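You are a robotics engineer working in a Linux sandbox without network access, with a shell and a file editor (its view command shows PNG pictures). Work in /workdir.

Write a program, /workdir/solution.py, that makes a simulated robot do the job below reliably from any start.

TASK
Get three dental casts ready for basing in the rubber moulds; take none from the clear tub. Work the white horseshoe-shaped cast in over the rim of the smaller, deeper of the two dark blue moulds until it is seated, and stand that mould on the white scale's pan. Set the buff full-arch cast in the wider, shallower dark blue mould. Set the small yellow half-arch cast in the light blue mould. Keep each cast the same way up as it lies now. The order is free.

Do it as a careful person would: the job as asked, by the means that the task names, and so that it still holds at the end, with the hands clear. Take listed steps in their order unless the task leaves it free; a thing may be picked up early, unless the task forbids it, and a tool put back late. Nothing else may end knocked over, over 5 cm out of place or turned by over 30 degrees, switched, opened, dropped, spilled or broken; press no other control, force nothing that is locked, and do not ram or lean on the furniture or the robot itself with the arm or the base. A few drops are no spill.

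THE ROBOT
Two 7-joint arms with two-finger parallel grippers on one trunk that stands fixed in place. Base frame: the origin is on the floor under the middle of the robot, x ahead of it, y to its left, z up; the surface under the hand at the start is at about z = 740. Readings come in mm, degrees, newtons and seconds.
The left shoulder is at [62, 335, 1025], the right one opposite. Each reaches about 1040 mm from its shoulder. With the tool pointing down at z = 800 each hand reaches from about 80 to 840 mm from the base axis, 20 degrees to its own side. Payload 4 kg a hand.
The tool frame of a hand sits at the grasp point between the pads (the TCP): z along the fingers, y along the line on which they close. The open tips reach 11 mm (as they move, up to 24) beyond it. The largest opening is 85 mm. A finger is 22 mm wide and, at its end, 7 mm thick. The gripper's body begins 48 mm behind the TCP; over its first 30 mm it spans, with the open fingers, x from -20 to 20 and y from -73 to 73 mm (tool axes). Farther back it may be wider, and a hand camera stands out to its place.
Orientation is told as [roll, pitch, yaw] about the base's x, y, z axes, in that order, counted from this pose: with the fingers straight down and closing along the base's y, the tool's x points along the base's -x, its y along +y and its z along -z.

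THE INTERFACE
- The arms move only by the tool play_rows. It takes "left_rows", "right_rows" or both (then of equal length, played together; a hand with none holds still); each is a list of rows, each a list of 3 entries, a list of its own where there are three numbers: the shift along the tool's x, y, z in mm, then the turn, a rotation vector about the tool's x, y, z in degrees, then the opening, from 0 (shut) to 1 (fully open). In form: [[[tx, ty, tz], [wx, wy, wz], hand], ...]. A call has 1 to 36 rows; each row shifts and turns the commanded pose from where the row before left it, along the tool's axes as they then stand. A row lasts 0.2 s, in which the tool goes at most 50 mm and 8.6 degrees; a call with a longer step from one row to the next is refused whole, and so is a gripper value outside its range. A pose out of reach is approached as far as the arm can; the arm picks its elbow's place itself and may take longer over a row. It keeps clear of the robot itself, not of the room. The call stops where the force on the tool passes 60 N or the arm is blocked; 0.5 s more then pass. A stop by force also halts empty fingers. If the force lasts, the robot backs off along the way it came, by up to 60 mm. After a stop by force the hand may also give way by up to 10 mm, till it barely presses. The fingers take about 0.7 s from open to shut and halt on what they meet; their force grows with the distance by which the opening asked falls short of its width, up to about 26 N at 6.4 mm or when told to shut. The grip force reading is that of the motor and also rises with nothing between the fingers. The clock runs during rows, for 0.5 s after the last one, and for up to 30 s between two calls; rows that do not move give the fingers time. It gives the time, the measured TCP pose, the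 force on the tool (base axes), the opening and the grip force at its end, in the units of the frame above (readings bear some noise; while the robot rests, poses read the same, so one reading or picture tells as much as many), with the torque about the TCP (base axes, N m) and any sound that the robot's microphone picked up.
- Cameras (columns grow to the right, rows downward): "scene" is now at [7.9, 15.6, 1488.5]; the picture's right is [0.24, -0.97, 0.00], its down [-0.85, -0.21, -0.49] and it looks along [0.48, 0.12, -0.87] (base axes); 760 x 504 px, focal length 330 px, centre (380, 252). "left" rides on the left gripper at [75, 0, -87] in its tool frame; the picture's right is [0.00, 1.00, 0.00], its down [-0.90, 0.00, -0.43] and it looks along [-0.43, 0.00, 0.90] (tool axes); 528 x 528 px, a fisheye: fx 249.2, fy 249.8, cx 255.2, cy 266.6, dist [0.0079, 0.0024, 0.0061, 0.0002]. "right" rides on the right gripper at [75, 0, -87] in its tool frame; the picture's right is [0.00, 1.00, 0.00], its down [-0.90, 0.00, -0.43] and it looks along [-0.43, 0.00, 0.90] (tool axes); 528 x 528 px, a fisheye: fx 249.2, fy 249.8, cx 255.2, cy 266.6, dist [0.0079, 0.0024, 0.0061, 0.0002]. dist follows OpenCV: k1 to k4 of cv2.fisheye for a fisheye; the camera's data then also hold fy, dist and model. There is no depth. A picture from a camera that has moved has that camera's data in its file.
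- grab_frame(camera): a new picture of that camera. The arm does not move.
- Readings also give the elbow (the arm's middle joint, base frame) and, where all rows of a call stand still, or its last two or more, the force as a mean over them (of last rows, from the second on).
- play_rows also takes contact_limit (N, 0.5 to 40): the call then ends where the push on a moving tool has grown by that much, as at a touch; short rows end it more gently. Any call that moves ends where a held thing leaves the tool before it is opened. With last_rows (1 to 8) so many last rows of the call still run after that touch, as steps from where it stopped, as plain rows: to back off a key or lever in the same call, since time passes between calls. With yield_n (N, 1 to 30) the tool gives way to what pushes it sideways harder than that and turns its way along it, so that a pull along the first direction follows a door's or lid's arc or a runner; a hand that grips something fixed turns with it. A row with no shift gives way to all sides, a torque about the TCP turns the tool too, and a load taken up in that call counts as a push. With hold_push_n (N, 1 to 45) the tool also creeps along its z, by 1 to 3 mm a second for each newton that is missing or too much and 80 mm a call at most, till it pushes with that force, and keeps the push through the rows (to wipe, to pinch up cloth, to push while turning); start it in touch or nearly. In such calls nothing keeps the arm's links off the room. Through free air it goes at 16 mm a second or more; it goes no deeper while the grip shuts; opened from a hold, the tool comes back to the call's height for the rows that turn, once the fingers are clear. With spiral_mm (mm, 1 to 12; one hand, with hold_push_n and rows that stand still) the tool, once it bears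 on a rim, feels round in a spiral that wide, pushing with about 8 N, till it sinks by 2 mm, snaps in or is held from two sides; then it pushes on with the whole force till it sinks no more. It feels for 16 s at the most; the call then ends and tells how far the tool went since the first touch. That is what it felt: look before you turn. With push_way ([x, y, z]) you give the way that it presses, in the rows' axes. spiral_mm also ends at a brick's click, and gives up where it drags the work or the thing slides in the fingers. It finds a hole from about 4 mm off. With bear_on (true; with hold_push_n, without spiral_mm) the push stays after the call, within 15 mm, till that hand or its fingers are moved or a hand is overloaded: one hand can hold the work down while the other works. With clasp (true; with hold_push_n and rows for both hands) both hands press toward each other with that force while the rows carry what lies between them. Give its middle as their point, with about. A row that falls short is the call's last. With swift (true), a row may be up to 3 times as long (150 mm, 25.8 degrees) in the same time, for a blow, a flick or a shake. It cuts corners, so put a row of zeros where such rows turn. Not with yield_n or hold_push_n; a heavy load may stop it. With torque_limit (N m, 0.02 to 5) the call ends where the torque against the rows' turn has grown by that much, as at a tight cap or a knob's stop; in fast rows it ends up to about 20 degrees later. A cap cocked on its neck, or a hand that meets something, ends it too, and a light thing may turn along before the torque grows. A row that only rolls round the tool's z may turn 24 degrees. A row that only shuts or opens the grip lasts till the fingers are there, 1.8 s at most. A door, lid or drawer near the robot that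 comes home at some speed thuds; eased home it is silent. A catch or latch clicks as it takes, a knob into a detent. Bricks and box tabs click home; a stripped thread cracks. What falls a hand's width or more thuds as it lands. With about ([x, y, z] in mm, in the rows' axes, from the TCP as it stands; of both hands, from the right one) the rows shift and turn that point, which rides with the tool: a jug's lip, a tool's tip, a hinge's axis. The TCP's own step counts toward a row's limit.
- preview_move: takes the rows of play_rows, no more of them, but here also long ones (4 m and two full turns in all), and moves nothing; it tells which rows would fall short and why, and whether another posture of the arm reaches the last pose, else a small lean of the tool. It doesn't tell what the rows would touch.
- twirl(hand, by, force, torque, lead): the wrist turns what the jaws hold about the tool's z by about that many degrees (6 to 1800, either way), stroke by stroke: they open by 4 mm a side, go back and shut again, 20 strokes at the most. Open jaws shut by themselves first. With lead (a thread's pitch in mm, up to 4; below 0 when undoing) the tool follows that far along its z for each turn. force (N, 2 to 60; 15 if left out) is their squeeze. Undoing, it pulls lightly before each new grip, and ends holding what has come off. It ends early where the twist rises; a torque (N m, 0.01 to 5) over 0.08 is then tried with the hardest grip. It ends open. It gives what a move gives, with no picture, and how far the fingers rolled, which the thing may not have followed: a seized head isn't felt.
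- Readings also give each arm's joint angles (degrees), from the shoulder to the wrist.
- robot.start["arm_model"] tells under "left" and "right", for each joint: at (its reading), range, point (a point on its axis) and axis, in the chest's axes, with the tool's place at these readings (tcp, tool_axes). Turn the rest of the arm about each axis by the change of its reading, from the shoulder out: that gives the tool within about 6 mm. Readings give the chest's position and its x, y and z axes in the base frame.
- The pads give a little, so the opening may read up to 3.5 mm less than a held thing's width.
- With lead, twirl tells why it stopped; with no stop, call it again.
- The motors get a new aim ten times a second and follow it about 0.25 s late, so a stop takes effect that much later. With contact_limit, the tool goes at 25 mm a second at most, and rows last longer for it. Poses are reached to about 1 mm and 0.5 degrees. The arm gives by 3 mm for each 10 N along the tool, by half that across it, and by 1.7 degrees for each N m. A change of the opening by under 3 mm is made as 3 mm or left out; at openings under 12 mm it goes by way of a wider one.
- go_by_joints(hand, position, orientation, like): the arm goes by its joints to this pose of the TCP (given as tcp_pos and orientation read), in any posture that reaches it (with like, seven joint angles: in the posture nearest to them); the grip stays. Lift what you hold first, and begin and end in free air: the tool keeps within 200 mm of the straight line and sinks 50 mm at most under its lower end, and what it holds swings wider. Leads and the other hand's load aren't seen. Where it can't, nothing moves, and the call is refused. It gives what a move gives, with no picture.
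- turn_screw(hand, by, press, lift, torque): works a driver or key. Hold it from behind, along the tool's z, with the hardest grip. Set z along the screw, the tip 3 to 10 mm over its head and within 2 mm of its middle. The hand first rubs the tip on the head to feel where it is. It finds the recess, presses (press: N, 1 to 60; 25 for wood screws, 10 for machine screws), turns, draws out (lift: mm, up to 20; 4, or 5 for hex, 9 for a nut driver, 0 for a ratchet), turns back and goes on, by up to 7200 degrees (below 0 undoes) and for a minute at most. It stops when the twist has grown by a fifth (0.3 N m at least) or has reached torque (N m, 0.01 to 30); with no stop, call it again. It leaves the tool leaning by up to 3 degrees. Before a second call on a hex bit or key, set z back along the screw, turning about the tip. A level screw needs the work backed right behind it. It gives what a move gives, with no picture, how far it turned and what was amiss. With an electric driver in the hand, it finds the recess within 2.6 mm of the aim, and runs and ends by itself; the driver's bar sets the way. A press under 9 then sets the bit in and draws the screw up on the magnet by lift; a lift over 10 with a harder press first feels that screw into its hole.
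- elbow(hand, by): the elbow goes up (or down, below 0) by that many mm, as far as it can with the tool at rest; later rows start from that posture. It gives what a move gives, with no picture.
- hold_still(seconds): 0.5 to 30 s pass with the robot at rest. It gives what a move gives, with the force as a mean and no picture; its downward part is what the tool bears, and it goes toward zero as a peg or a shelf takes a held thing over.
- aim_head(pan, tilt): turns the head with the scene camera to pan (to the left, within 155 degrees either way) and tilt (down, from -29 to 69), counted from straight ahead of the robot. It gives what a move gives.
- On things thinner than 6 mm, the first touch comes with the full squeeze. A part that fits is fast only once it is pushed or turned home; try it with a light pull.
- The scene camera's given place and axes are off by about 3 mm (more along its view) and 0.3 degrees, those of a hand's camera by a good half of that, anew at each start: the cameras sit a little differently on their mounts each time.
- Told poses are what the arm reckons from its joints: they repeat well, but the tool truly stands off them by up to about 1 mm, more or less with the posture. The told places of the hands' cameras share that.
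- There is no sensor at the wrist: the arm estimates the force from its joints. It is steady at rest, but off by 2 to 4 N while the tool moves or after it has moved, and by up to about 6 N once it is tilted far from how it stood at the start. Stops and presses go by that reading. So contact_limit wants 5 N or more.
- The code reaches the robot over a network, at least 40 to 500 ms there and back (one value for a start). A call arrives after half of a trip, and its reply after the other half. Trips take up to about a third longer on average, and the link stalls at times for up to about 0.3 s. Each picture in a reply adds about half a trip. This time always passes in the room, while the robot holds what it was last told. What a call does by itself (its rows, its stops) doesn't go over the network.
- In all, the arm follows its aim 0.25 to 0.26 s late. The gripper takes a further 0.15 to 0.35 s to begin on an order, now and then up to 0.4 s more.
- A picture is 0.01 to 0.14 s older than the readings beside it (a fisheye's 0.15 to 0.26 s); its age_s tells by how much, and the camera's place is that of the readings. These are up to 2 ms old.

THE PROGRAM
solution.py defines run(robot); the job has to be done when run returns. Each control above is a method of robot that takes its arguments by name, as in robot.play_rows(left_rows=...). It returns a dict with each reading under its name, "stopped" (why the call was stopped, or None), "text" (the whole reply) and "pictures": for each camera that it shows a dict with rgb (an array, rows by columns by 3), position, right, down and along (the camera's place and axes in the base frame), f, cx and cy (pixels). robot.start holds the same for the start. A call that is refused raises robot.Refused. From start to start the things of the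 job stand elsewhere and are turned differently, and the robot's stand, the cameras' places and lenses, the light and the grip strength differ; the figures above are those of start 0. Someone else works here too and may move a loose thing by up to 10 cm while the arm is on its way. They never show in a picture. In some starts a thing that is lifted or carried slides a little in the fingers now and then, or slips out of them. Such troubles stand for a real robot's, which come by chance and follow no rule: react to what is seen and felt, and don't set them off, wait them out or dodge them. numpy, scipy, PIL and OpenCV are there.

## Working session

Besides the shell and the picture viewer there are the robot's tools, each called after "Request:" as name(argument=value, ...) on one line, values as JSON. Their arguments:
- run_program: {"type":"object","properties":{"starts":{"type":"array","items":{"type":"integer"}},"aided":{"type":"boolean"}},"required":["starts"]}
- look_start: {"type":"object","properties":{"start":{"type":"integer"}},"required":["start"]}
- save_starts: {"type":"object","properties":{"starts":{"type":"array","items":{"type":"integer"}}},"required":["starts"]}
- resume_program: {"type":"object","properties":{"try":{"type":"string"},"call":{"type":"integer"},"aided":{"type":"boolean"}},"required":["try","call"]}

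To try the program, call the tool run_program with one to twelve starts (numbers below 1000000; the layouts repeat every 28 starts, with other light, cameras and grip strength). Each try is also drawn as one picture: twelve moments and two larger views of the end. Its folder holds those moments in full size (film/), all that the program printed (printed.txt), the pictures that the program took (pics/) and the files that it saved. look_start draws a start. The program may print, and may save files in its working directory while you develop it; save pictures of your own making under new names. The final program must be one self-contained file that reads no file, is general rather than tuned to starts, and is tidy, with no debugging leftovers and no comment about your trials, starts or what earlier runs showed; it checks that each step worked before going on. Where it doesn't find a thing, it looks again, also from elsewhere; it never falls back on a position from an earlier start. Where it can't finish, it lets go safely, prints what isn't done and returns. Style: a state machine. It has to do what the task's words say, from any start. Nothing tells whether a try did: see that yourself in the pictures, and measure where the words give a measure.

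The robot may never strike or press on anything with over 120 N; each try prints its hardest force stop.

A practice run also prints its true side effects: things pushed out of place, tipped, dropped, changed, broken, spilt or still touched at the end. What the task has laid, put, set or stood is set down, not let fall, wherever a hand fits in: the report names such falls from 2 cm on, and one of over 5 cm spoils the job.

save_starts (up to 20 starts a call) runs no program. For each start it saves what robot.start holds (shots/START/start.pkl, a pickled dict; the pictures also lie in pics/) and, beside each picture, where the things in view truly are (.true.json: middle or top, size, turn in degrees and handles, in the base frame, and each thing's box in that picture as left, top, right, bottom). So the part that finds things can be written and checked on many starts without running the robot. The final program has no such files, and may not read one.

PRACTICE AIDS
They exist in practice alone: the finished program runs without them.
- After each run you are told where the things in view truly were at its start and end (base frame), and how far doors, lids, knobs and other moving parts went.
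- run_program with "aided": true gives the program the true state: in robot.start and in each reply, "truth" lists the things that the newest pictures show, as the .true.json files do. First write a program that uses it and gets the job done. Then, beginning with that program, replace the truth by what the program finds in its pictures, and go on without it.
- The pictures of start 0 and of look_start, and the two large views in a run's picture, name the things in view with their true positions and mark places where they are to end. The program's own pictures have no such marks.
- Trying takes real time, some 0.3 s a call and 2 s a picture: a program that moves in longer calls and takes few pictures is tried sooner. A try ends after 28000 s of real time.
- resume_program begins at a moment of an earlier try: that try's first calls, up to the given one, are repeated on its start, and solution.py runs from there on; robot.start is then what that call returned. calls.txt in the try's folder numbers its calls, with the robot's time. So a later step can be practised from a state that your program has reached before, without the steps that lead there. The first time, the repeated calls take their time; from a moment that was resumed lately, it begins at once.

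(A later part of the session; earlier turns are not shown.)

```bash
cd /workdir && cat src/d_bench.py
```

```text
class Chart:
    """Several photos fused into one plan of the bench, to pick out places worth a closer comparison."""

    MIDDLE, HALF, DENSITY = (640.0, 120.0), 520.0, 0.5

    def __init__(self, photos, z, strip=slice(None)):
        self.patches = [Patch(photo, self.MIDDLE, z, self.HALF, self.DENSITY) for photo in photos]
        self.on_bench = np.zeros_like(self.patches[0].clear)
        self.on_bench[:, strip] = 1
        self.grid = self.patches[0]
        self.blue = self.fuse(lambda patch: patch.cue('blue').clip(0, 1))
        self.yellow = self.fuse(lambda patch: patch.cue('yellow').clip(0, 1))
        self.light = self.fuse(self.brightness)

    @classmethod
    def cells(cls, points):
        """The (column, row) of the plan for each point."""
        cells = (np.asarray(points)[..., :2] - cls.MIDDLE + cls.HALF) * cls.DENSITY
        return cells.round().astype(np.int32).clip(0, int(2 * cls.HALF * cls.DENSITY) - 1)

    def fuse(self, measure):
        weights = [patch.weight ** 2 for patch in self.patches]
        return sum(measure(patch) * w for patch, w in zip(self.patches, weights)) / (sum(weights) + 1e-3)

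    @staticmethod
    def brightness(patch):
        light = patch.rgb.mean(2)
        return light / np.percentile(light[patch.weight >= 0.3 * patch.weight.max()], 65)

    @staticmethod
    def corners(patch):
        """Strong where the shading changes in every direction, as on teeth, and not along lines."""
        light = np.log(patch.rgb.mean(2))
        light = np.clip(patch.mean(light, 1.5) - patch.mean(light, 6), -0.15, 0.15)
        return np.sqrt(cv2.cornerMinEigenVal(light, 9).clip(0))

    @staticmethod
    def green(patch):
        r, g, b = cv2.split(patch.blur(patch.rgb, 2))
        tint = np.log(g / np.sqrt(r * b))
        return (tint - patch.mean(tint, 40)).clip(0, 0.06) * patch.cue('ink').clip(0, 1)

    def peaks(self, field, spread, floor, count):
        field, found = self.grid.blur((field * self.on_bench).astype(np.float32), spread), []
        while len(found) < count:
            _, value, _, where = cv2.minMaxLoc(field)
            if value <= floor:
                break
            found.append(self.grid.corner + np.array(where) / self.DENSITY)
            cv2.circle(field, where, int(45 * self.DENSITY), 0, -1)
        return found

    def spots(self, shape):
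        if shape.cue == 'blue':
            return self.peaks(self.blue, 20, 0.15, 10)
        if shape.cue == 'yellow':
            return self.peaks(self.yellow, 14, 0.2, 10)
        marked = np.maximum(np.maximum(self.yellow, self.blue), self.light < 0.5)
        plain = 1 - cv2.dilate(marked.astype(np.float32), np.ones((5, 5)))
        if shape is SCALE:
            return self.peaks(self.fuse(self.green) * plain, 14, 0.001, 6)
        return self.peaks(self.fuse(self.corners) * plain, 16, 0.0, 10)


class Terrain:
    """Heights over the bench, also widened by two margins, and the cost of running points into them."""

    MARGINS = ((0, 40.0), (6, 6.0), (14, 1.5))
    # The bench lamp: left of this y and above this z it leans out from the wall, by up to so much.
    LAMP_SIDE, LAMP_LOW, LAMP_REACH = 245.0, 955.0, 162.0

    def __init__(self, heights, wall):
        discs = [cv2.getStructuringElement(cv2.MORPH_ELLIPSE, (2 * int(mm * Chart.DENSITY) + 1,) * 2)
                 for mm, _ in self.MARGINS]
        self.layers = np.dstack([cv2.dilate(heights, disc) for disc in discs]) + BENCH
        self.weights = np.array([weight for _, weight in self.MARGINS])
        self.wall = wall

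    def under(self, points):
        columns, rows = Chart.cells(points).T
        return self.layers[rows, columns]

    def covers(self, points):
        """Whether any of the points is over something other than the bare bench."""
        return bool((self.under(points)[:, 1] > BENCH).any())

    def clash(self, points):
        tops = self.under(points)
        depth = np.clip((tops - points[:, 2:] + 2) / 10, 0, 1) * (tops > BENCH)
        x, y, z = points.T
        lamp = (y > self.LAMP_SIDE) & (x > self.wall - np.minimum(0.75 * (z - self.LAMP_LOW), self.LAMP_REACH))
        return float(self.weights @ (depth.max(0) + 0.02 * depth.sum(0))) + 100.0 * lamp.any()


class Room:
    """What is known of the bench: the poses of the job's things and the clutter around them."""

    TUB_RADIUS, TUB_HEIGHT = 88.0, 70.0

    def __init__(self):
        self.poses = {}
        self.lying = {shape: shape for shape in (SCALE, *MOULDS, *CASTS)}   # which way up each was last seen
        self.ruled_out = []
        self.tub = self.clutter = self.strip = None

    def study(self, photos):
        """Finds the clutter, and every thing of the job that the photos show."""
        self.strip = self.find_strip(Chart(photos, BENCH))
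        self.tub = self.find_tub(Chart(photos, BENCH + 40, self.strip))
        self.clutter = self.carve(photos)
        self.clutter[:, :self.strip.start + 3] = 0
        self.clutter[:, self.strip.stop:] = 1000
        if self.tub is not None:
            cv2.circle(self.clutter, Chart.cells(self.tub).tolist(), int(self.TUB_RADIUS * Chart.DENSITY),
                       self.TUB_HEIGHT, -1)
        chart, known = Chart(photos, BENCH + 15, self.strip), self.poses
        seated = {task.thing: relative(known[task.target], known[task.thing]) for task in TASKS if self.in_place(task)}
        self.poses, self.lying = {}, {shape: shape for shape in self.lying}
        for group in ((SCALE,), MOULDS, CASTS):
            for task in TASKS:
                if task.thing in group and task.target in MOULDS and task.target in self.poses:
                    if self.spot_inside(task.thing, task.target, photos) and task.thing in seated:
                        self.poses[task.thing] = compose(self.poses[task.target], seated[task.thing])
            fits = [(shape, *fit) for shape in group if shape not in self.poses
                    for fit in self.candidates(shape, photos, chart, known.get(shape))]
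            for shape, lying, pose, _ in sorted(fits, key=lambda fit: -fit[-1]):
                if shape not in self.poses and self.vacant(shape, pose):
                    self.poses[shape], self.lying[shape] = pose, lying
            if SCALE in known:      # what is set on the scale may hide its display
                self.poses.setdefault(SCALE, known[SCALE])
        for cast in [cast for cast in CASTS if cast in self.poses and not self.well_fitted(cast)]:
            self.spot_leaning(cast, photos, self.props(cast))
        for cast in [cast for cast in CASTS if cast not in self.poses]:
            self.spot_leaning(cast, photos, MOULDS)

    def candidates(self, shape, photos, chart, last_seen=None):
        """Where the thing may be: how it lies there, its pose, and a merit that favours the right way up."""
        spots = chart.spots(shape) + ([] if last_seen is None else [last_seen[:2]])
        fits = [(lying, *identify(lying, photos, [*spot, self.footing(shape, spot), 0.0]))
                for spot in spots if not self.in_tub(spot) for lying in (shape, *shape.tumbles)]
        return [(lying, pose, score / shape.least_score + 0.35 * (lying is shape)) for lying, pose, score in fits
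                if score > SURE * shape.least_score and not self.in_tub(pose)
                and not any(shape is wrong and gap(pose, where) < 20 for wrong, where in self.ruled_out)]

    def spot(self, shape, photo):
        """Measures a thing in a close photo, also if it has been moved a little. Tells whether it was there."""
        for base in MOULDS:
            if self.lying[shape] is base.perch:
                return self.spot(base, photo)
        inside = shape is WHITE and DEEP in self.props(WHITE) and self.spot_inside(WHITE, DEEP, [photo])
        found = (inside and legibility(WHITE, photo, self.poses[WHITE]) >= 0) or self.spot_around(shape, photo)
        if shape not in CASTS or (found and self.well_fitted(shape)):
            return found
        return self.spot_leaning(shape, [photo], self.props(shape)) or found

    def well_fitted(self, cast):
        """Whether the model that fits this cast can be trusted: a large cast that leans on a rim has none."""
        seated = any(task.thing is cast and self.in_place(task) for task in TASKS)
        return seated or cast is YELLOW or self.lying[cast].roll > 0

    def spot_around(self, shape, photo):
        """Fits a thing at its known place, or else nearby. Tells whether it was there."""
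        guess = self.poses[shape]
        lying, pose, score = recognise(shape, photo, [*guess[:2], self.footing(shape, guess), 0.0], 16)
        if score < SURE * shape.least_score:
            fits = [fit for fit in self.candidates(shape, [photo], Chart([photo], BENCH + 15, self.strip), guess)
                    if self.vacant(shape, fit[1]) and gap(fit[1], guess) < 135]
            if fits:
                _, rough, _ = max(fits, key=lambda fit: fit[-1])
                lying, pose, score = recognise(shape, photo, [*rough[:2], self.footing(shape, rough), 0.0], 10)
            elif gap(pose, guess) > 8 or abs(wrap(pose[3] - guess[3])) > 12:
                return False
        if score > shape.least_score:
            self.shift(shape, pose, lying)
        return score > shape.least_score

    def spot_leaning(self, cast, photos, bases):
        """Finds a cast that leans on one of these moulds by the rim that it hides. Tells whether it does."""
        taken = [lying for other, lying in self.lying.items() if other is not cast]
        for base in bases:
            if base in MOULDS and base in self.poses and base.perch not in taken:
                pose = self.poses[base]
                views = [overhang(base, photo, pose) for photo in best_views(base, photos, pose)[:2]]
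                views = [view for view in views if view is not None]
                if views:
                    middle, outer = np.mean(views, 0)
                    self.shift(cast, compose(pose, [*middle, 0, bearing(outer)]), base.perch)
                    return True
        return False

    def spot_inside(self, cast, base, photos):
        """Measures a cast against the blue of its mould. Tells whether it was there."""
        for photo in best_views(base, photos, self.poses[base])[:2]:
            frame, _ = locate(base, photo, self.poses[base], 10, 5)
            mouth = base.placed(frame, at_height(0.88 * base.outline, base.rim))
            pose, score = locate(cast.silhouette, photo.within(mouth), raised(frame, base.floor), 16)
            if score > cast.silhouette.least_score:
                self.shift(cast, compose(self.poses[base], relative(frame, pose)))
                return True
        return False

    def shift(self, shape, pose, lying=None):
        """Notes a thing's new pose and how it lies; what stands in or on it goes along."""
        for rider in self.riders(shape):
            self.poses[rider] = compose(pose, relative(self.poses[shape], self.poses[rider]))
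        self.poses[shape], self.lying[shape] = pose, lying or shape

    def riders(self, shape):
        direct = [task.thing for task in TASKS if task.target is shape and self.in_place(task)]
        direct += [cast for cast, lying in self.lying.items() if lying is shape.perch]
        return direct + [rider for thing in direct for rider in self.riders(thing)]

    def in_place(self, task):
        if not {task.thing, task.target} <= set(self.poses) or self.lying[task.thing] is not task.thing:
            return False
        pose, base = self.poses[task.thing], self.poses[task.target]
        level = abs(pose[2] - base[2] - task.target.floor) < 2
        return level and task.target.spans(base, task.target.bed, task.thing.hull(pose))

    def props(self, shape):
        """The moulds, or the scale, that this thing lies partly in or on."""
        points = self.lying[shape].hull(self.poses[shape])
        bases = (SCALE,) + (MOULDS if shape in CASTS else ())
        return tuple(base for base in bases if base in self.poses
                     and any(base.spans(self.poses[base], 0.96 * base.outline, [point]) for point in points))

    def in_tub(self, point):
        return self.tub is not None and gap(point, self.tub) < self.TUB_RADIUS

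    def vacant(self, shape, pose):
        group = MOULDS if shape in MOULDS else CASTS if shape in CASTS else ()
        return all(gap(pose, self.poses[other]) > 30 for other in group if other is not shape and other in self.poses)

    def footing(self, shape, point):
        """The height at which this thing would stand at that place."""
        z = BENCH
        for base in () if shape is SCALE else (SCALE,) + (MOULDS if shape in CASTS else ()):
            if base in self.poses and base.spans(self.poses[base], base.outline, [point]):
                z = max(z, self.poses[base][2] + base.floor)
        return z

    @staticmethod
    def find_tub(chart):
        """The tub is the one heap of yellow scraps with something light blue among them."""
        cyan = chart.fuse(lambda patch: patch.cue('cyan').clip(0, 1))
        yellow, cyan = chart.grid.blur(chart.yellow, 35), chart.grid.blur(cyan, 35)
        heap = chart.peaks(yellow * ((cyan > 0.08 * yellow) & (cyan < 0.8 * yellow)), 10, 0.25, 1)
        return heap[0] if heap else None

    @staticmethod
    def find_strip(chart):
        """The plan's columns from the bench's front edge to the wall: both are long, straight steps in brightness."""
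        (near, right), (middle, left), (far, _) = Chart.cells([(180, -250), (640, 420), (1080, 0)])
        light = cv2.medianBlur(np.log(chart.light[right:left] + 0.05).astype(np.float32), 5)
        rise = np.median(light[:, 6:] - light[:, :-6], axis=0)
        return slice(near + 3 + int(rise[near:middle].argmax()), middle + 3 + int(rise[middle:far].argmin()))

    @staticmethod
    def carve(photos):
        """A cell counts as filled up to the height at which all photos still show something dark and not blue."""
        heights = np.zeros((int(Chart.HALF * Chart.DENSITY),) * 2, np.float32)
        grounded = None
        for z in (18, 30, 42, 54, 66, 80, 95, 115, 135):
            dark, seen = 0.0, 0.0
            for photo in photos:
                patch = Patch(photo, Chart.MIDDLE, BENCH + z - 7, Chart.HALF, Chart.DENSITY / 2)
                red, blue, top = patch.rgb[..., 0], patch.rgb[..., 2], patch.rgb.max(2)
                around = cv2.medianBlur(top.astype(np.uint8), 45)
                dark += ((top < 0.66 * around) & (blue - red < 0.35 * blue + 6)) * patch.clear
                seen += patch.clear
            grounded = dark > 0.45 * seen if grounded is None else grounded
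            filled = cv2.medianBlur((grounded & (dark > 0.81 * seen) & (seen >= 2)).astype(np.uint8), 3)
            for contour in cv2.findContours(filled, cv2.RETR_EXTERNAL, cv2.CHAIN_APPROX_SIMPLE)[0]:
                if 6 < cv2.contourArea(contour):
                    cv2.fillPoly(heights, [cv2.convexHull(contour) if z > 42 else contour], z)
        return cv2.resize(heights, None, fx=2, fy=2, interpolation=cv2.INTER_NEAREST)

    def heights(self, *left_out):
        heights = self.clutter.copy()
        for shape, pose in self.poses.items():
            if shape is not SCALE:
                near = cv2.circle(np.zeros_like(heights), Chart.cells(pose).tolist(),
                                  int(shape.radius * Chart.DENSITY), 1, -1)
                heights[(near > 0) & (heights < 45)] = 0
        left_out += tuple(rider for shape in left_out if shape is not SCALE for rider in self.riders(shape))
        for shape, pose in self.poses.items():
            if shape not in left_out:
                hull = self.lying[shape].hull(pose)
                cover = cv2.fillConvexPoly(np.zeros_like(heights), cv2.convexHull(Chart.cells(hull)), 1)
                heights = np.maximum(heights, cover * np.float32(hull[:, 2].max() - BENCH))
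        return heights

    def terrain(self, *left_out):
        return Terrain(self.heights(*left_out), Chart.MIDDLE[0] - Chart.HALF + self.strip.stop / Chart.DENSITY)

    def free_spots(self, thing, arms, count):
        """Clear places on the bench to set a thing down for a new grip, best first."""
        bare = (self.heights(thing) == 0).astype(np.uint8)
        bare[:, :self.strip.start] = 0
        clearance = cv2.distanceTransform(bare, cv2.DIST_L2, 5) / Chart.DENSITY
        ranked = []
        for point in itertools.product(range(360, 700, 20), range(-160, 340, 20)):
            column, row = Chart.cells(point)
            if clearance[row, column] > thing.radius + 20:
                reach = max(gap(point, arm.shoulder) for arm in arms)
                ranked.append((min(clearance[row, column], 100) - 0.25 * abs(reach - 660), point))
        spots = []
        for _, point in sorted(ranked, reverse=True):
            if all(gap(point, spot) > 70 for spot in spots):
                spots.append(point)
        return spots[:count]
```

```bash
cd /workdir && cat src/e_arm.py src/f_plan.py
```

```text
# ---------------------------------------------------------------- moving

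class Setback(Exception):
    """A step did not work out."""


REAR_BOXES = [((-38, 38), (-45, 45), (-150, -80)),    # the gripper's base
              ((38, 96), (-14, 14), (-114, -82)),     # the hand camera
              ((-45, 78), (-47, 47), (-190, -150)),   # the wrist's vision module
              ((-50, 50), (-50, 50), (-360, -190))]   # the wrist


@functools.lru_cache(None)
def hand_points(opening):
    return np.vstack([box_points(box, 11) for box in hand_boxes(opening)] + [box_points(box, 30) for box in REAR_BOXES])


def hand_at(pose, opening):
    """Points that fill the hand at this pose."""
    return pose[:3] + hand_points(round(opening)) @ tool_axes(*pose[3:]).T


def excess(value, limit, unit_size):
    return (max(value - limit, 0.0) / unit_size) ** 2


class Arm:
    UPPER, FORE, HAND = 420.8, 314.4, 310.0
    LEVEL = np.diag([-1.0, 1.0, -1.0])
    FULL = 85.0

    def __init__(self, robot, side):
        self.robot, self.side = robot, side
        self.sign = 1 if side == 'left' else -1
        self.shoulder = np.array([60.0, 330.0 * self.sign, 1025.0])
        self.rest = np.array([340.0, 470.0 * self.sign, 1000.0, 26.5 * self.sign, 0.0])
        self.opening = self.FULL
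        self.lost = False       # whether the load has left the fingers since they last moved
        self.read(robot.start)

    def read(self, reply):
        self.tcp = np.array(reply[self.side + '_tcp_pos'], float)
        self.axes = Rotation.from_euler('xyz', reply[self.side + '_orientation'], degrees=True).as_matrix() @ self.LEVEL
        self.width = float(reply[self.side + '_grip_width'])
        self.joints = reply[self.side + '_joint angles']
        self.pose = np.array([*self.tcp, bearing(self.axes[:, 1]) + 90, np.degrees(np.arcsin(self.axes[2, 0]))])

    def strain(self, pose):
        """What this pose costs the arm with its elbow up: infinite out of reach, at a joint limit or a singularity."""
        axes = tool_axes(*pose[3:])
        wrist = pose[:3] - self.HAND * axes[:, 2] - self.shoulder
        span = np.linalg.norm(wrist)
        if not 250 < span < 727:
            return np.inf
        lift = np.arcsin(wrist[2] / span) + np.arccos((self.UPPER ** 2 + span ** 2 - self.FORE ** 2)
                                                      / (2 * self.UPPER * span))
        out = wrist[:2] / np.hypot(*wrist[:2])
        forearm = (wrist - self.UPPER * np.array([*(np.cos(lift) * out), np.sin(lift)])) / self.FORE
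        fx, fy, fz = forearm @ axes
        bend = np.degrees(np.arccos(np.clip(fz, -1, 1)))
        spin = abs(np.degrees(np.arctan2(fy, fx)))
        twist = np.degrees(np.arccos(np.clip([-out[1], out[0], 0] @ axes @ [fy, -fx, 0] / np.hypot(fx, fy), -1, 1)))
        if not 12 < bend < 112 or spin > 166 or twist > 105:
            return np.inf
        across = -self.sign * pose[1]
        return (excess(span, 695, 14) + excess(-bend, -32, 7) + excess(spin, 115, 22) + excess(twist, 55, 20)
                + excess(across, 240, 30))

    def facing(self, pose):
        """The pose with its heading counted so that the wrist never turns through its stop."""
        azimuth = bearing(pose[:2] - self.shoulder[:2])
        return np.array([*pose[:3], azimuth + wrap(pose[3] - azimuth), pose[4]])

    def between(self, poses, mm, degrees):
        """Evenly spaced poses along straight legs, without the first."""
        steps = []
        for a, b in zip(poses, poses[1:]):
            a, b = self.facing(a), self.facing(b)
            count = int(max(np.linalg.norm(b[:3] - a[:3]) / mm, np.linalg.norm(b[3:] - a[3:]) / degrees)) + 1
            steps += list(np.linspace(a, b, count + 1)[1:])
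        return steps

    def play(self, rows, **limits):
        for first in range(0, len(rows), 36):
            reply = self.robot.play_rows(**{self.side + '_rows': rows[first:first + 36]}, **limits)
            self.read(reply)
            if reply['stopped']:
                self.lost |= 'left the tool' in reply['stopped'] and self.opening == 0
                return reply['stopped']
        return None

    def still(self, count):
        return [[[0.0] * 3, [0.0] * 3, self.opening / self.FULL] for _ in range(count)]

    def rows(self, poses, step):
        rows, tcp, axes = [], self.tcp, self.axes
        for pose in self.between([self.pose, *poses], step, 7.5):
            turned = tool_axes(*pose[3:])
            rotation = Rotation.from_matrix(axes.T @ turned).as_rotvec(degrees=True)
            rows.append([((pose[:3] - tcp) @ axes).tolist(), rotation.tolist(), self.opening / self.FULL])
            tcp, axes = pose[:3], turned
        return rows

    def go(self, *poses, step=40.0):
        """Moves through the poses in free air and comes to rest at the last."""
        stopped = self.play(self.rows(poses, step) + self.still(1))
        if stopped and self.opening > 0 and 'left the tool' in stopped:
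            stopped = self.play(self.rows(poses[-1:], step) + self.still(1))
        if stopped:
            raise Setback(f'the {self.side} arm was stopped: {stopped}')
        if np.linalg.norm(self.tcp - poses[-1][:3]) > 12 or abs(wrap(self.pose[3] - poses[-1][3])) > 6:
            raise Setback(f'the {self.side} arm fell short of its goal')

    def feel(self, pose, force):
        """Moves slowly toward the pose till something pushes back. Gives how far above it the hand ended."""
        self.play(self.rows([pose], 4.0), contact_limit=force)
        return self.tcp[2] - pose[2]

    def set_opening(self, opening):
        self.opening, self.lost = min(opening, self.FULL), False
        self.play(self.still(2))

    def contorted(self):
        return self.joints[1] < 0 or self.joints[5] < 5 or abs(self.joints[2]) > 100 or abs(self.joints[4]) > 120

    def home(self):
        """Goes to the rest pose by the joints, which also restores the elbow-up posture."""
        orientation = Rotation.from_matrix(tool_axes(*self.rest[3:]) @ self.LEVEL).as_euler('xyz', degrees=True)
        self.read(self.robot.go_by_joints(hand=self.side, position=self.rest[:3].tolist(),
                                          orientation=orientation.tolist(), like=[-self.rest[3], 15, 0, 100, 0, 65, 0]))

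    def photo(self):
        return Photo(self.robot.grab_frame(camera=self.side)['pictures'][self.side], self)


# ---------------------------------------------------------------- planning

HOVER = 45.0
PAD = 22.0
TILTS = (0, 10, 18, 25, 30, 35, 40)
LONGEST_FALL = 17.0
REGRIP_COST, EASY_COST, HOPELESS_COST = 6.0, 15.0, 150.0


class Grip:
    """How a thing sits in a hand: its pose in a level frame at the TCP that faces along the hand's heading."""

    def __init__(self, arm, thing, hold, flip, tilt):
        self.arm, self.thing, self.hold, self.tilt, self.width = arm, thing, hold, tilt, hold.width
        cos, sin = unit(abs(tilt))
        reach = tip_reach(hold.width)
        self.tip_depth = reach * cos + PAD / 2 * sin
        low = max(hold.low - 4 * sin, 2.0)
        rise = hold.touch - low
        behind = rise * sin / cos
        ahead = min(rise * cos / max(sin, 1e-6), PAD / cos - behind)
        contact = np.copysign(1, tilt) * (reach * sin - PAD / 2 * cos + (ahead - behind) / 2)
        yaw = -(hold.direction + 90 + flip)
        self.local = np.array([*([contact, 0] - turn(hold[:2], yaw)), -low - self.tip_depth, yaw])

    def hand_for(self, pose):
        heading = pose[3] - self.local[3]
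        return np.array([*(pose[:2] - turn(self.local[:2], heading)), pose[2] - self.local[2], heading, self.tilt])

    def thing_at(self, hand):
        return compose(hand, self.local)

    def lowest(self, target):
        """How far above its seat the thing is when the finger tips have come down to the target's rim."""
        rim = target.rim - target.floor + 1 if target in MOULDS else -8.0
        return rim + self.local[2] + self.tip_depth

    def fall(self, target):
        return max(self.lowest(target), 0.0)

    def points(self, hand):
        return np.vstack([hand_at(hand, self.hold.width), self.thing.placed(self.thing_at(hand))])


# A move: a grip that sets its thing on a seat, or one that swings it over and lets go at a pose of the hand.
Move = namedtuple('Move', 'cost grip target seat release', defaults=(None,))


def seats_of(task, target_pose):
    return [seat._replace(pose=compose(target_pose, np.insert(seat.pose, 2, task.target.floor))) for seat in task.seats]


def standing_cost(arm, hand, opening, terrain, bound):
    """The cost of working at this pose and of hovering over it; infinite once it passes the bound."""
    cost = max(arm.strain(hand), arm.strain(raised(hand, HOVER)))
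    if cost < bound:
        cost += max(terrain.clash(hand_at(pose, opening)) for pose in (hand, raised(hand, HOVER)))
    return cost if cost < bound else np.inf


def best_seat(grip, target, seats, terrain, bound):
    best = Move(bound, None, target, None)
    for pose, cost, barred in seats:
        if grip.hold is not barred:
            hand = raised(grip.hand_for(pose), grip.fall(target))
            cost += standing_cost(grip.arm, hand, grip.hold.width + 10, terrain, best.cost - cost)
            best = Move(cost, grip, target, pose) if cost < best.cost else best
    return best


class Planner:
    """Chooses the arm, the hold and the seat for each move."""

    def __init__(self, room, arms):
        self.room, self.arms = room, arms
        self.misses = Counter()     # how often each hold and each tilt has failed
        self.favourite = None       # the arm that already stands at the thing
        self.spots = {}             # where on the bench there is room to set each thing down

    def grips(self, thing):
        for tilt, hold, arm, flip in itertools.product(TILTS, self.room.lying[thing].holds, self.arms, (0, 180)):
            if tilt <= hold.steepest:
                lean = (tilt / 20) ** 2 + 0.5 * (tilt > 0) + excess(tilt, 33, 3)
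                doubt = 2 * (self.misses[hold] + self.misses[thing, arm, tilt])
                yield hold.cost + lean + doubt + 0.5 * (arm.sign < 0), Grip(arm, thing, hold, flip, tilt)

    def distrust(self, grip):
        self.misses.update([grip.hold, (grip.thing, grip.arm, grip.tilt)])

    def detour(self, arm, hand):
        """The cost of leaving the pose in which a hand already stands at the thing."""
        if self.favourite is None:
            return 0.0
        return 2.0 * (arm is not self.favourite) + min(abs(wrap(hand[3] - self.favourite.pose[3])) / 20, 1.5)

    def best_move(self, thing, start, target, seats, terrains, bound):
        """The cheapest way for one hand to take the thing at `start` and set it on one of the seats."""
        best = Move(bound, None, target, None)
        for cost, grip in self.grips(thing):
            hand = grip.hand_for(start)
            cost += (grip.fall(target) / 10) ** 2 + self.detour(grip.arm, hand)
            if cost >= best.cost or grip.fall(target) > LONGEST_FALL:
                continue
            cost += standing_cost(grip.arm, hand, grip.hold.opening, terrains[0], best.cost - cost)
            if cost < best.cost:
                move = best_seat(grip, target, seats, terrains[1], best.cost - cost)
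                if move.grip:
                    best = move._replace(cost=cost + move.cost)
        return best

    def righting(self, thing, start, terrain, bound):
        """The cheapest way to take an overturned cast by its ends and roll it back as far as the wrist can."""
        roll, hold = self.room.lying[thing].roll, self.room.lying[thing].holds[0]
        steepest, height = (80, 35) if roll > 170 else (65, 22)
        best = Move(bound, None, None, None)
        for arm, flip, tilt in itertools.product(self.arms, (0, 180), (-45, -35, -25, 0, 18, 30)):
            grip = Grip(arm, thing, hold, flip, tilt)
            hand = grip.hand_for(start)
            swung = np.clip(tilt + np.sign(unit(hand[3] - start[3])[0]) * (roll - 25), -35, steepest)
            left = roll - abs(swung - tilt)
            if left > min(63, roll - 50):
                continue
            cost = abs(tilt) / 30 + excess(left, 50, 8) + 2 * self.misses[thing, arm, tilt] + self.detour(arm, hand)
            cost += standing_cost(arm, hand, hold.opening, terrain, best.cost - cost)
            for spot, heading in itertools.product(self.spots[thing], range(-180, 180, 30)):
                release = np.array([*spot, BENCH + height, heading, swung])
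                total = cost + gap(spot, start) / 200
                if total < best.cost:
                    total += standing_cost(arm, release, hold.opening, terrain, best.cost - total)
                    best = Move(total, grip, None, None, release) if total < best.cost else best
        return best

    def plan(self, task, favourite=None):
        """The next move toward the task: straight to the target, or first by way of a clear place on the bench."""
        room, thing, target = self.room, task.thing, task.target
        self.favourite = favourite
        self.spots = {shape: room.free_spots(shape, self.arms, 4) for shape in (thing, target) if shape.holds}
        props = room.props(thing)
        terrains = room.terrain(thing, *props), room.terrain(thing, target)

        def last_move(poses, bound):
            if room.lying[thing].roll:
                return self.righting(thing, poses[thing], terrains[0], bound)
            return self.best_move(thing, poses[thing], target, seats_of(task, poses[target]), terrains, bound)

        best = Move(HOPELESS_COST, None, None, None) if props else last_move(room.poses, HOPELESS_COST)
        for moved in (thing,) if props else self.spots:
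            if best.cost < REGRIP_COST + 3:
                break
            around = room.terrain(moved, *props), room.terrain(moved)
            for spot, yaw in itertools.product(self.spots[moved], range(-180, 180, 30)):
                stop = np.array([*spot, BENCH, yaw])
                first = self.best_move(moved, room.poses[moved], None, [Seat(stop, REGRIP_COST)], around, best.cost)
                if first.grip:
                    second = first._replace(cost=0) if props else last_move({**room.poses, moved: stop},
                                                                            best.cost - first.cost)
                    if second.grip:
                        best = first._replace(cost=first.cost + second.cost)
        return best if best.grip else None


def route(arm, goal, terrain, grip=None):
    """Waypoints to the goal, clear of the clutter; a load goes over the bare bench where it can."""
    start, goal = arm.facing(arm.pose), arm.facing(goal)
    aside = turn(unit(bearing(goal - start)), 90)
    base = min(start[2], goal[2])
    ways = []
    for lift, detour in itertools.product((0, 20, 45, 70, 105), (0, 70, -70, 140, -140)):
        first, last = raised(start, max(base + lift - start[2], 0)), raised(goal, max(base + lift - goal[2], 0))
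        via = (first + last) / 2 + [*(detour * aside), 0, 0, 0]
        if grip:
            ways.append((lift / 12 + abs(detour) / 70, [first, via, last, goal]))
        else:
            cost = abs(lift - min(70, 0.4 * gap(start, goal))) / 30 + abs(detour) / 50
            upright, low = via * [1, 1, 1, 1, 0], raised(via, base + lift - via[2])
            for extra, middle in ((0, via), (0.5, upright), (1, low)):
                ways.append((cost + extra, [first, middle, last, goal]))
    best, best_cost = None, np.inf
    for cost, way in sorted(ways, key=lambda way: way[0]):
        if cost >= best_cost:
            break
        poses = arm.between([start, *way], 18, 12)
        cost += max(arm.strain(pose) for pose in poses)
        if grip:
            cost += 0.4 * sum(terrain.covers(grip.thing.hull(grip.thing_at(pose))) for pose in poses)
        if cost < best_cost:
            cost += max(terrain.clash(grip.points(pose) if grip else hand_at(pose, arm.opening)) for pose in poses)
        if cost < best_cost:
            best, best_cost = way, cost
    if best is None:
        raise Setback(f'the {arm.side} arm has no way to its goal')
    return best
```

```bash
cd /workdir && cat src/g_job.py; cat dev/hook.py; cat dev/ed.py; cat dev/sum.py
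```

```text
# ---------------------------------------------------------------- the state machine

VIEWPOINTS = {'left': [(470, 270, 950, 0, 0), (680, 330, 930, 0, 20), (730, 90, 930, -20, 25)],
              'right': [(430, -80, 950, 30, 0), (680, -110, 930, 20, 20)]}
VIEW_SHIFTS = [(0, 0, 0, 0, 0), (-45, -50, 0, -25, 0), (-20, 45, -15, 20, 0)]


class Job:
    """Each state is a method that does one step, checks it, and returns the next state."""

    MOST_TRIES, MOST_SETBACKS, MOST_SURVEYS = 12, 20, 26

    def __init__(self, robot):
        self.robot = robot
        self.arms = [Arm(robot, 'left'), Arm(robot, 'right')]
        self.room = Room()
        self.planner = Planner(self.room, self.arms)
        self.count = Counter()
        self.checked = set()    # things seen in their seats from close by
        self.changed = False    # whether anything was handled since the last survey
        self.task = self.move = self.arm = self.grip = self.taken_at = None

    def run(self):
        state = self.start
        while state:
            try:
                state = state()
            except (Setback, self.robot.Refused) as trouble:
                print('Setback:', trouble)
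                self.count['setbacks'] += 1
                state = self.recover if self.count['setbacks'] <= self.MOST_SETBACKS + 3 else self.report

    # -- helpers

    def done(self, task):
        return task.thing in self.checked and self.room.in_place(task)

    def travel(self, goal):
        held = (self.grip.thing,) if self.grip else ()
        self.arm.go(*route(self.arm, goal, self.room.terrain(*held), self.grip), step=30 if held else 42)

    def use(self, arm):
        """Makes this the working arm; the other one rests out of its way."""
        if self.arm not in (None, arm):
            self.travel(self.arm.rest)
            if self.arm.contorted():
                self.arm.home()
        self.arm = arm

    def check_load(self):
        if self.arm.lost or self.arm.width < 0.5 * self.grip.width:
            raise Setback(f'the {self.grip.thing.name} is not in the hand')

    def measure_load(self, photo):
        """Follows the load if it has slid in the fingers. Gives the photo without it."""
        self.check_load()
        grip, expected = self.grip, self.grip.thing_at(self.arm.pose)
        lying = self.room.lying[grip.thing]
        pose, score = locate(lying, photo, expected, 14, 30, free_height=True)
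        slide = relative(expected, pose)
        if score > 1.5 * lying.least_score and (np.linalg.norm(slide[:3]) > 2.5 or abs(slide[3]) > 4):
            grip.local = relative(self.arm.pose, pose)
        elif score < lying.least_score and abs(self.arm.width - grip.width) > 4 and self.move.target:
            raise Setback(f'the {grip.thing.name} does not sit well in the hand')
        return photo.without(grip.thing.placed(grip.thing_at(self.arm.pose)))

    # -- states

    def start(self):
        for arm in reversed(self.arms):
            arm.home()
        return self.survey

    def survey(self):
        """Photographs the bench with all three cameras, each time from a little elsewhere."""
        self.use(None)
        shift = np.array(VIEW_SHIFTS[self.count['surveys'] % len(VIEW_SHIFTS)], float)
        self.count['surveys'] += 1
        self.robot.aim_head(pan=8.0, tilt=52.0)
        photos = [Photo(self.robot.grab_frame(camera='scene')['pictures']['scene']), self.arms[0].photo()]
        for arm in self.arms:
            self.arm = arm
            for viewpoint in VIEWPOINTS[arm.side]:
                arm.go(viewpoint + shift)
                photos.append(arm.photo())
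            arm.go(arm.rest)
        self.arm = None
        self.room.study(photos)
        self.changed = False
        return self.choose

    def choose(self):
        """Picks the next open task and plans a move for it. A cramped one waits: the others may make room."""
        waiting = [task for task in TASKS if not self.done(task) and self.count[task.thing] < self.MOST_TRIES]
        options = []
        for task in waiting:
            if not {task.thing, task.target} <= set(self.room.poses):
                continue
            if task.thing is DEEP and any(other.target is DEEP for other in waiting):
                continue
            if self.room.in_place(task):
                self.task = task
                self.count[task.thing] += 1
                return self.verify
            move = self.planner.plan(task)
            if move:
                options.append((move, task))
                if move.cost < EASY_COST:
                    break
        if options:
            self.move, self.task = min(options, key=lambda option: option[0].cost)
            self.count[self.task.thing] += 1
            return self.approach
        if waiting and not self.changed:
            self.count['searches'] += 1
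            self.room.ruled_out.clear()
        look_again = self.changed or (waiting and self.count['searches'] <= 4)
        return self.survey if look_again and self.count['surveys'] < self.MOST_SURVEYS else self.finish

    def approach(self):
        """Hovers over the thing and measures it, till the hand stands where the plan wants it."""
        for _ in range(6):
            grip = self.move.grip
            self.use(grip.arm)
            self.arm.set_opening(grip.hold.opening)
            expected, lying = self.room.poses[grip.thing], self.room.lying[grip.thing]
            self.travel(raised(grip.hand_for(expected), HOVER))
            if not self.room.spot(grip.thing, self.arm.photo()):
                self.room.ruled_out.append((grip.thing, expected))
                raise Setback(f'the {grip.thing.name} is not where it was seen')
            offset = relative(expected, self.room.poses[grip.thing])
            slack = 16 if self.room.props(grip.thing) or lying.roll else 8
            if np.hypot(*offset[:2]) < slack and abs(offset[3]) < slack and self.room.lying[grip.thing] is lying:
                return self.grasp
            if self.room.in_place(self.task):
                return self.verify
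            self.move = self.planner.plan(self.task, self.arm)
            if not self.move:
                break
        raise Setback('found no steady way to the next grip')

    def grasp(self):
        """Closes on the thing, notes how it sits in the fingers, and lifts it."""
        grip, arm, room = self.move.grip, self.arm, self.room
        thing, hold, lying = grip.thing, grip.hold, room.lying[grip.thing]
        hand, props = grip.hand_for(room.poses[thing]), room.props(thing)
        hollow = thing is DEEP and not room.riders(DEEP)
        self.changed = True
        arm.go(raised(hand, HOVER), raised(hand, HOVER - 5 if props else lying.height - hold.low + 6), step=15)
        if arm.feel(hand, 9) < 3.5 or props:
            arm.set_opening(hold.width - 10 if hollow else 0)
        if arm.opening == hold.opening or arm.width < (6 if props else hold.width - 12):
            arm.set_opening(hold.opening)
            arm.go(raised(hand, HOVER), step=15)
            raise Setback(f'the fingers find no hold on the {thing.name}')
        self.grip, self.taken_at, grip.width = grip, arm.pose, arm.width
        self.checked.discard(thing)
        pose, score = locate(lying, arm.photo(), room.poses[thing], 10, 20)
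        grip.local = relative(arm.pose, pose if score > 1.5 * lying.least_score else room.poses[thing])
        arm.go(raised(arm.pose, HOVER), step=12)
        self.check_load()
        for base in set(props) & set(MOULDS):
            photo = arm.photo()
            standing, lifted = (locate(base, photo, raised(room.poses[base], z), 10, 15)[1] for z in (0, HOVER))
            if lifted > max(standing, base.least_score):
                raise Setback(f'the {base.name} comes up with the {thing.name}')
        return self.carry if self.move.release is None else self.turn_over

    def turn_over(self):
        """Swings an overturned cast about its length, so that it settles on its base when it is let go."""
        thing, release = self.grip.thing, self.move.release
        self.travel(raised(release, HOVER))
        self.arm.feel(raised(release, -14), 7)
        self.check_load()
        self.arm.set_opening(Arm.FULL)
        self.let_go(np.array([*release[:2], BENCH, release[3]]))
        self.stand_over(thing)
        return self.refind

    def refind(self):
        """Finds the thing again under the hand, before the next move is planned."""
        thing = self.move.grip.thing
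        self.room.lying[thing] = thing
        if not self.room.spot(thing, self.arm.photo()):
            raise Setback(f'the {thing.name} is not where the hand left it')
        return self.choose

    def carry(self):
        """Brings the load next to its target, measures both in one photo, and lines them up."""
        grip, arm, target = self.grip, self.arm, self.move.target
        for _ in range(5):
            over = raised(grip.hand_for(self.move.seat), BENCH + HOVER - self.move.seat[2])
            if target is None:
                self.travel(over)
                self.measure_load(arm.photo())
                return self.lower
            expected = self.room.poses[target]
            if target is SCALE:
                self.travel(over)
                self.room.spot(target, self.measure_load(arm.photo()))
            elif not any(self.sight(target, raised(over, lift)) for lift in (0, 60)):
                raise Setback(f'the {target.name} is not where it was seen')
            seats = [seat._replace(cost=seat.cost + abs(wrap(seat.pose[3] - self.move.seat[3])) / 10)
                     for seat in seats_of(self.task, self.room.poses[target])]
            self.move = best_seat(grip, target, seats, self.room.terrain(grip.thing, target), 80.0)
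            if not self.move.grip:
                break
            if gap(expected, self.room.poses[target]) < 20:
                return self.lower
        raise Setback(f'this grip cannot set the {grip.thing.name} in place')

    def sight(self, mould, over):
        """Measures the mould from a pose in which the camera sees it past the load."""
        grip, terrain, options = self.grip, self.room.terrain(self.grip.thing), []
        for back, swerve, lift in itertools.product((95, 65, 30, 0), (0, 35, -35), (0, 25, 50)):
            pose = raised(over, lift)
            pose[:2] = self.room.poses[mould][:2] - back * unit(over[3] + swerve)
            cost = (95 - back) / 30 + abs(swerve) / 35 + lift / 8 + self.arm.strain(pose) / 2
            cost += terrain.clash(grip.points(pose)) + 2 * terrain.covers(grip.thing.hull(grip.thing_at(pose)))
            options.append((cost, pose))
        self.travel(min(options, key=lambda option: option[0])[1])
        return self.room.spot(mould, self.measure_load(self.arm.photo()))

    def lower(self):
        """Sets the load down by touch and lets go."""
        grip, arm, target, seat = self.grip, self.arm, self.move.target, self.move.seat
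        retries = self.count['aims', grip]
        if retries > 1:
            seat = compose(seat, [*(2.5 * unit(120 * retries)), 0, 0])
        clear = 12.0 + (target.height - target.floor if target else 10)
        if target in MOULDS:
            self.travel(raised(grip.hand_for(seat), max(clear, 32)))
            photo, expected = arm.photo(), self.room.poses[target]
            pose, score = locate(target, self.measure_load(photo), expected, 12, 15)
            outlined = score > 0.8 * target.least_score
            if not (gap(pose, expected) < 5 if outlined else shows_through(target, photo, expected)):
                return self.again(f'the {target.name} does not stay in place')
        hand, lowest = grip.hand_for(seat), grip.lowest(target)
        arm.go(raised(hand, max(clear, 24)), raised(hand, clear - 4), step=10)
        short = arm.feel(raised(hand, lowest), 7) + min(lowest, 0)
        self.check_load()
        if short > 8 and target:
            arm.go(raised(hand, clear + 8), step=12)
            return self.again(f'the {grip.thing.name} meets something before its seat')
        self.let_go(seat)
        return self.verify if target else self.refind

    def again(self, why):
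        self.count['aims', self.grip] += 1
        if self.count['aims', self.grip] > 4:
            raise Setback(why)
        return self.carry

    def let_go(self, pose):
        grip, self.grip = self.grip, None
        self.arm.set_opening(max(self.arm.width, grip.hold.width) + 8)
        self.room.shift(grip.thing, pose)
        self.arm.go(raised(self.arm.pose, HOVER), step=10)

    def verify(self):
        """Looks from close by whether the thing sits in its seat."""
        task, room = self.task, self.room
        if self.arm is None or gap(self.arm.pose, room.poses[task.thing]) > 60:
            self.stand_over(task.thing)
        photo = self.arm.photo()
        room.spot(task.target, photo)
        if not room.spot(task.thing, photo):
            raise Setback(f'the {task.thing.name} is not seen where it was set')
        if not room.in_place(task):
            return self.choose
        if task.thing is WHITE:
            return self.press
        self.checked.add(task.thing)
        return self.choose

    def stand_over(self, thing):
        pose, terrain = self.room.poses[thing], self.room.terrain()
        options = []
        for arm, heading, tilt in itertools.product(self.arms, range(-90, 91, 30), TILTS):
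            hand = np.array([*pose[:2], pose[2] + 80, heading, tilt])
            options.append((tilt / 20 + arm.strain(hand) + terrain.clash(hand_at(hand, arm.opening)), arm, hand))
        _, arm, hand = min(options, key=lambda option: option[0])
        self.use(arm)
        self.travel(hand)

    def press(self):
        """Presses the white cast home with the finger tips, on both rows of molars and on the front teeth."""
        room, seated = self.room, True
        seat = np.array([*seats_of(self.task, room.poses[DEEP])[0].pose[:3], room.poses[WHITE][3]])
        terrain = room.terrain(DEEP)
        self.changed = True
        for hold in PRESSES:
            grips = [Grip(arm, WHITE, hold, flip, tilt) for arm in self.arms for flip in (0, 180) for tilt in TILTS]
            grip = min(grips, key=lambda grip: grip.tilt / 10 + 5 * (grip.arm is not self.arm)
                       + abs(wrap(grip.hand_for(seat)[3] - self.arm.pose[3])) / 180
                       + standing_cost(grip.arm, grip.hand_for(seat), hold.opening, terrain, np.inf))
            hand = grip.hand_for(seat)
            self.use(grip.arm)
            self.arm.set_opening(hold.opening)
            self.travel(raised(hand, 22))
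            for force in (10, 25):
                proud = self.arm.feel(raised(hand, -8), force) - 8
                if proud < 2.5:
                    break
            seated = seated and -5 < proud < 2.5
            self.arm.go(raised(hand, 22), step=10)
        self.arm.go(raised(hand, HOVER), step=15)
        if not seated:
            self.count[WHITE] += 2
            raise Setback('the white cast is not seated')
        self.checked.add(WHITE)
        return self.choose

    def recover(self):
        """Sets down whatever is held, lifts the hand clear, and starts over from a new look at the bench."""
        arm, grip = self.arm, self.grip
        self.changed = True
        if self.move and self.move.grip:
            self.planner.distrust(self.move.grip)
        self.move = None
        if grip:
            arm.play(arm.still(5))
        if grip and arm.width > 2:
            if self.taken_at is not None:
                spot, self.taken_at = self.taken_at, None
                self.travel(raised(spot, HOVER))
            arm.feel(raised(arm.pose, BENCH - 12 - grip.thing_at(arm.pose)[2]), 7)
            self.let_go(grip.thing_at(arm.pose))
        elif arm:
            self.grip = None
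            arm.play(arm.rows([raised(arm.pose, max(BENCH + 90 - arm.tcp[2], 0))], 15))
        if arm and (arm.contorted() or arm.strain(arm.pose) == np.inf or self.room.clutter is None):
            safe = raised(arm.pose, max(950 - arm.tcp[2], 0))
            safe[0] = min(safe[0], 620)
            arm.play(arm.rows([raised(arm.pose, 40), safe], 30))
            arm.home()
            self.arm = None
        return self.survey if self.count['setbacks'] <= self.MOST_SETBACKS else self.finish

    def finish(self):
        self.use(None)
        return self.report

    def report(self):
        undone = [task for task in TASKS if not self.done(task)]
        for task in undone:
            print(f'Not done: the {task.thing.name} is not set in place on the {task.target.name}.')
        if not undone:
            print('Done: the three casts are in their moulds, and the deep mould stands on the scale.')


def run(robot):
    Job(robot).run()


# ======== development hook
import pickle, time, sys
_TN={WHITE:'white lower cast',BUFF:'buff upper cast',YELLOW:'numbered yellow part cast',DEEP:'medium base former',WIDE:'large base former',LIGHT:'small base former',SCALE:'kitchen scale pan'}
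_T={}; _LOG=[]; _out=open('log.txt','w'); _S={'t':0}
def _p(*a):
    print(*[np.round(x,1).tolist() if isinstance(x,np.ndarray) else round(float(x),2) if isinstance(x,(float,np.floating)) else x for x in a],file=_out,flush=True)
def _tp(sh):
    sh=[s for s in _TN if s.name==sh.name][0]; t=_T.get(_TN[sh])
    if t is None: return None
    return np.array([*(np.array(t['top'][:2])+turn([0,-104],t['yaw'])),740,t['yaw']]) if sh is SCALE else np.array([*t['centre'][:2],t['foot_top_z'][0],t['yaw']],float)
def _err(sh,p):
    t=_tp(sh)
    if t is None: return ''
    e=p-t; e[3]=wrap(e[3]); return 'err %s tilt %s'%(np.round(e,1).tolist(),_T[_TN[[s for s in _TN if s.name==sh.name][0]]].get('tilt'))
class _R:
    def __init__(s,r): s.r=r; s.start=r.start; s.Refused=r.Refused; s.n=0
    def __getattr__(s,k):
        def f(**a):
            rep=getattr(s.r,k)(**a); s.n+=1; _S['t']=rep.get('time_s',_S['t']); _S['n']=s.n
            _S['rep']=rep
            if k=='grab_frame':
                for t in rep.get('truth',[]): _T[t['name']]=t
            if rep.get('stopped') and 'as much as was asked' not in rep['stopped']: _p('   STOP',s.n,rep['stopped'][:90])
            return rep
        return f
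_locate=locate
def locate(shape,photo,guess,shift,*a,**k):
    p,s=_locate(shape,photo,guess,shift,*a,**k)
    if shift<30 and not _S.get('quiet') and shape.name!='leaning cast':
        shape.roll or _p('    see',_S['n'],shape.name,'HAND' if k.get('free_height') else '',p,s,_err(shape,p))
        _LOG.append(('fit',shape.name,photo.pic,np.packbits(photo.clear>0),np.array(guess),p,s,_tp(shape),k.get('free_height')))
    return p,s
_rec=recognise
def recognise(shape,*a):
    r=_rec(shape,*a)
    if r[0].roll or (shape in CASTS and (_T.get(_TN[shape],{}).get('tilt') or 0)>30): _p('  !! lying',r[0].roll,r[1],r[2],_err(shape,r[1]))
    return r
_sl=Room.spot_leaning
def _l(self,cast,*a):
    r=_sl(self,cast,*a)
    if r: _p('  !! leaning',cast.name,self.poses[cast],_err(cast,self.poses[cast]))
    return r
Room.spot_leaning=_l
_study=Room.study
def _st(self,photos):
    _S['quiet']=1; _study(self,photos); _S['quiet']=0; _LOG.append(('survey',[(p.pic,np.packbits(p.clear>0)) for p in photos],dict(_T)))
    _p('    study',' '.join('%s:%s'%(sh.name[:4]+('@%d'%self.lying[sh].roll if self.lying[sh].roll else ''),'none' if sh not in self.poses else self.poses[sh].round().astype(int).tolist() if _tp(sh) is None else round(gap(self.poses[sh],_tp(sh)))) for sh in _TN),'tub',self.tub)
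Room.study=_st
_plan=Planner.plan
def _pl(*a):
    t=time.process_time(); m=_plan(*a)
    _p('    plan',a[1].thing.name,'none' if not m else '%s: %s tilt %d dir %s cost %.1f -> %s %s cpu %.1f'%(m.grip.thing.name,m.grip.arm.side,m.grip.tilt,'%d/%d'%(m.grip.hold.direction,m.grip.hold.low),m.cost,m.target and m.target.name,(m.seat if m.release is None else m.release).round().tolist(),time.process_time()-t)); return m
Planner.plan=_pl
_route=route
def route(arm,goal,terrain,grip=None):
    w=_route(arm,goal,terrain,grip); c=max(terrain.clash(grip.points(p) if grip else hand_at(p,arm.opening)) for p in arm.between([arm.pose,*w],18,12))
    if c>7 or (grip and w[1][2]>max(goal[2],arm.pose[2])+5): _p('    route clash',c,'via',w[1],'goal',goal)
    return w
_feel=Arm.feel
def _f(self,pose,force):
    r=_feel(self,pose,force); _p('    feel',force,'left',r,'F',np.array(_S['rep'][self.side+'_ft_force']),'w',self.width,'touch' if _S['rep']['stopped'] else ''); return r
Arm.feel=_f
_so=Arm.set_opening
def _o(self,o):
    _so(self,o)
    if o==0: _p('    shut',self.width,_S['rep'][self.side+'_gripper_force'])
Arm.set_opening=_o
def _wrap(name):
    f=getattr(Job,name)
    def g(self):
        a=self.arm
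        _p(name,_S.get('n'),'t',round(_S['t']),*(('w',a.width,'j',[round(j) for j in a.joints]) if a and name in('grasp','carry','verify','recover') else ()))
        try: return f(self)
        except Exception as e: _p('  !!',repr(e)); raise
    setattr(Job,name,g)
for _n in 'survey approach turn_over grasp refind carry lower verify press recover finish'.split(): _wrap(_n)
def run(robot):
    try: Job(_R(robot)).run()
    finally:
        import gzip; pickle.dump(_LOG,gzip.open('log.pkl.gz','wb',3))
def sub(f,a,b,n=1):
    s=open(f).read(); assert s.count(a)>=1,(f,a); s=s.replace(a,b) if n==0 else s.replace(a,b,n); open(f,'w').write(s)
def between(f,a,b,new):
    s=open(f).read(); i=s.index(a); j=s.index(b,i) if b else len(s); open(f,'w').write(s[:i]+new+s[j:])
import sys,glob,re
# compact digest of logs
for d in sorted(sum((glob.glob('runs/'+a) for a in sys.argv[1:]),[]),key=lambda d:(d[:8],int(d.split('start')[1]))):
    print('==',d)
    for l in open(d+'/log.txt'):
        l=l.rstrip()
        m=re.search(r'\] (-?[\d.]+) err \[(.*)\] tilt (\S+)',l)
        if l.strip().startswith('see'):
            if m:
                e=[float(x) for x in m.group(2).split(',')]
                if abs(e[0])>5 or abs(e[1])>5 or abs(e[2])>6 or abs(e[3])>8 or float(m.group(1))<0.22 or m.group(3) not in ('None','0','1','2','3','4','5','6'): print(l)
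            elif float(l.split()[-1])<0.22: print(l)
        elif 'plan' in l: print('  ',re.sub(r'plan \w+ \w+ | cpu.*| cast| mould','',l).strip())
        elif 'study' in l:
            v=re.findall(r':(\w+)',l)
            if any(x=='none' or int(x)>6 for x in v) or 'tub None' in l: print(l)
        elif 'feel' in l:
            f,left=int(l.split()[1]),float(l.split()[3])
            if (f==9 and left>1.5) or (f==7 and left>7) or (f>=10 and not 6<left<10): print(l)
        elif 'route' in l:
            if float(l.split()[2])>7: print(l)
        elif any(k in l for k in ('!!','finish')): print(l[:150])
```

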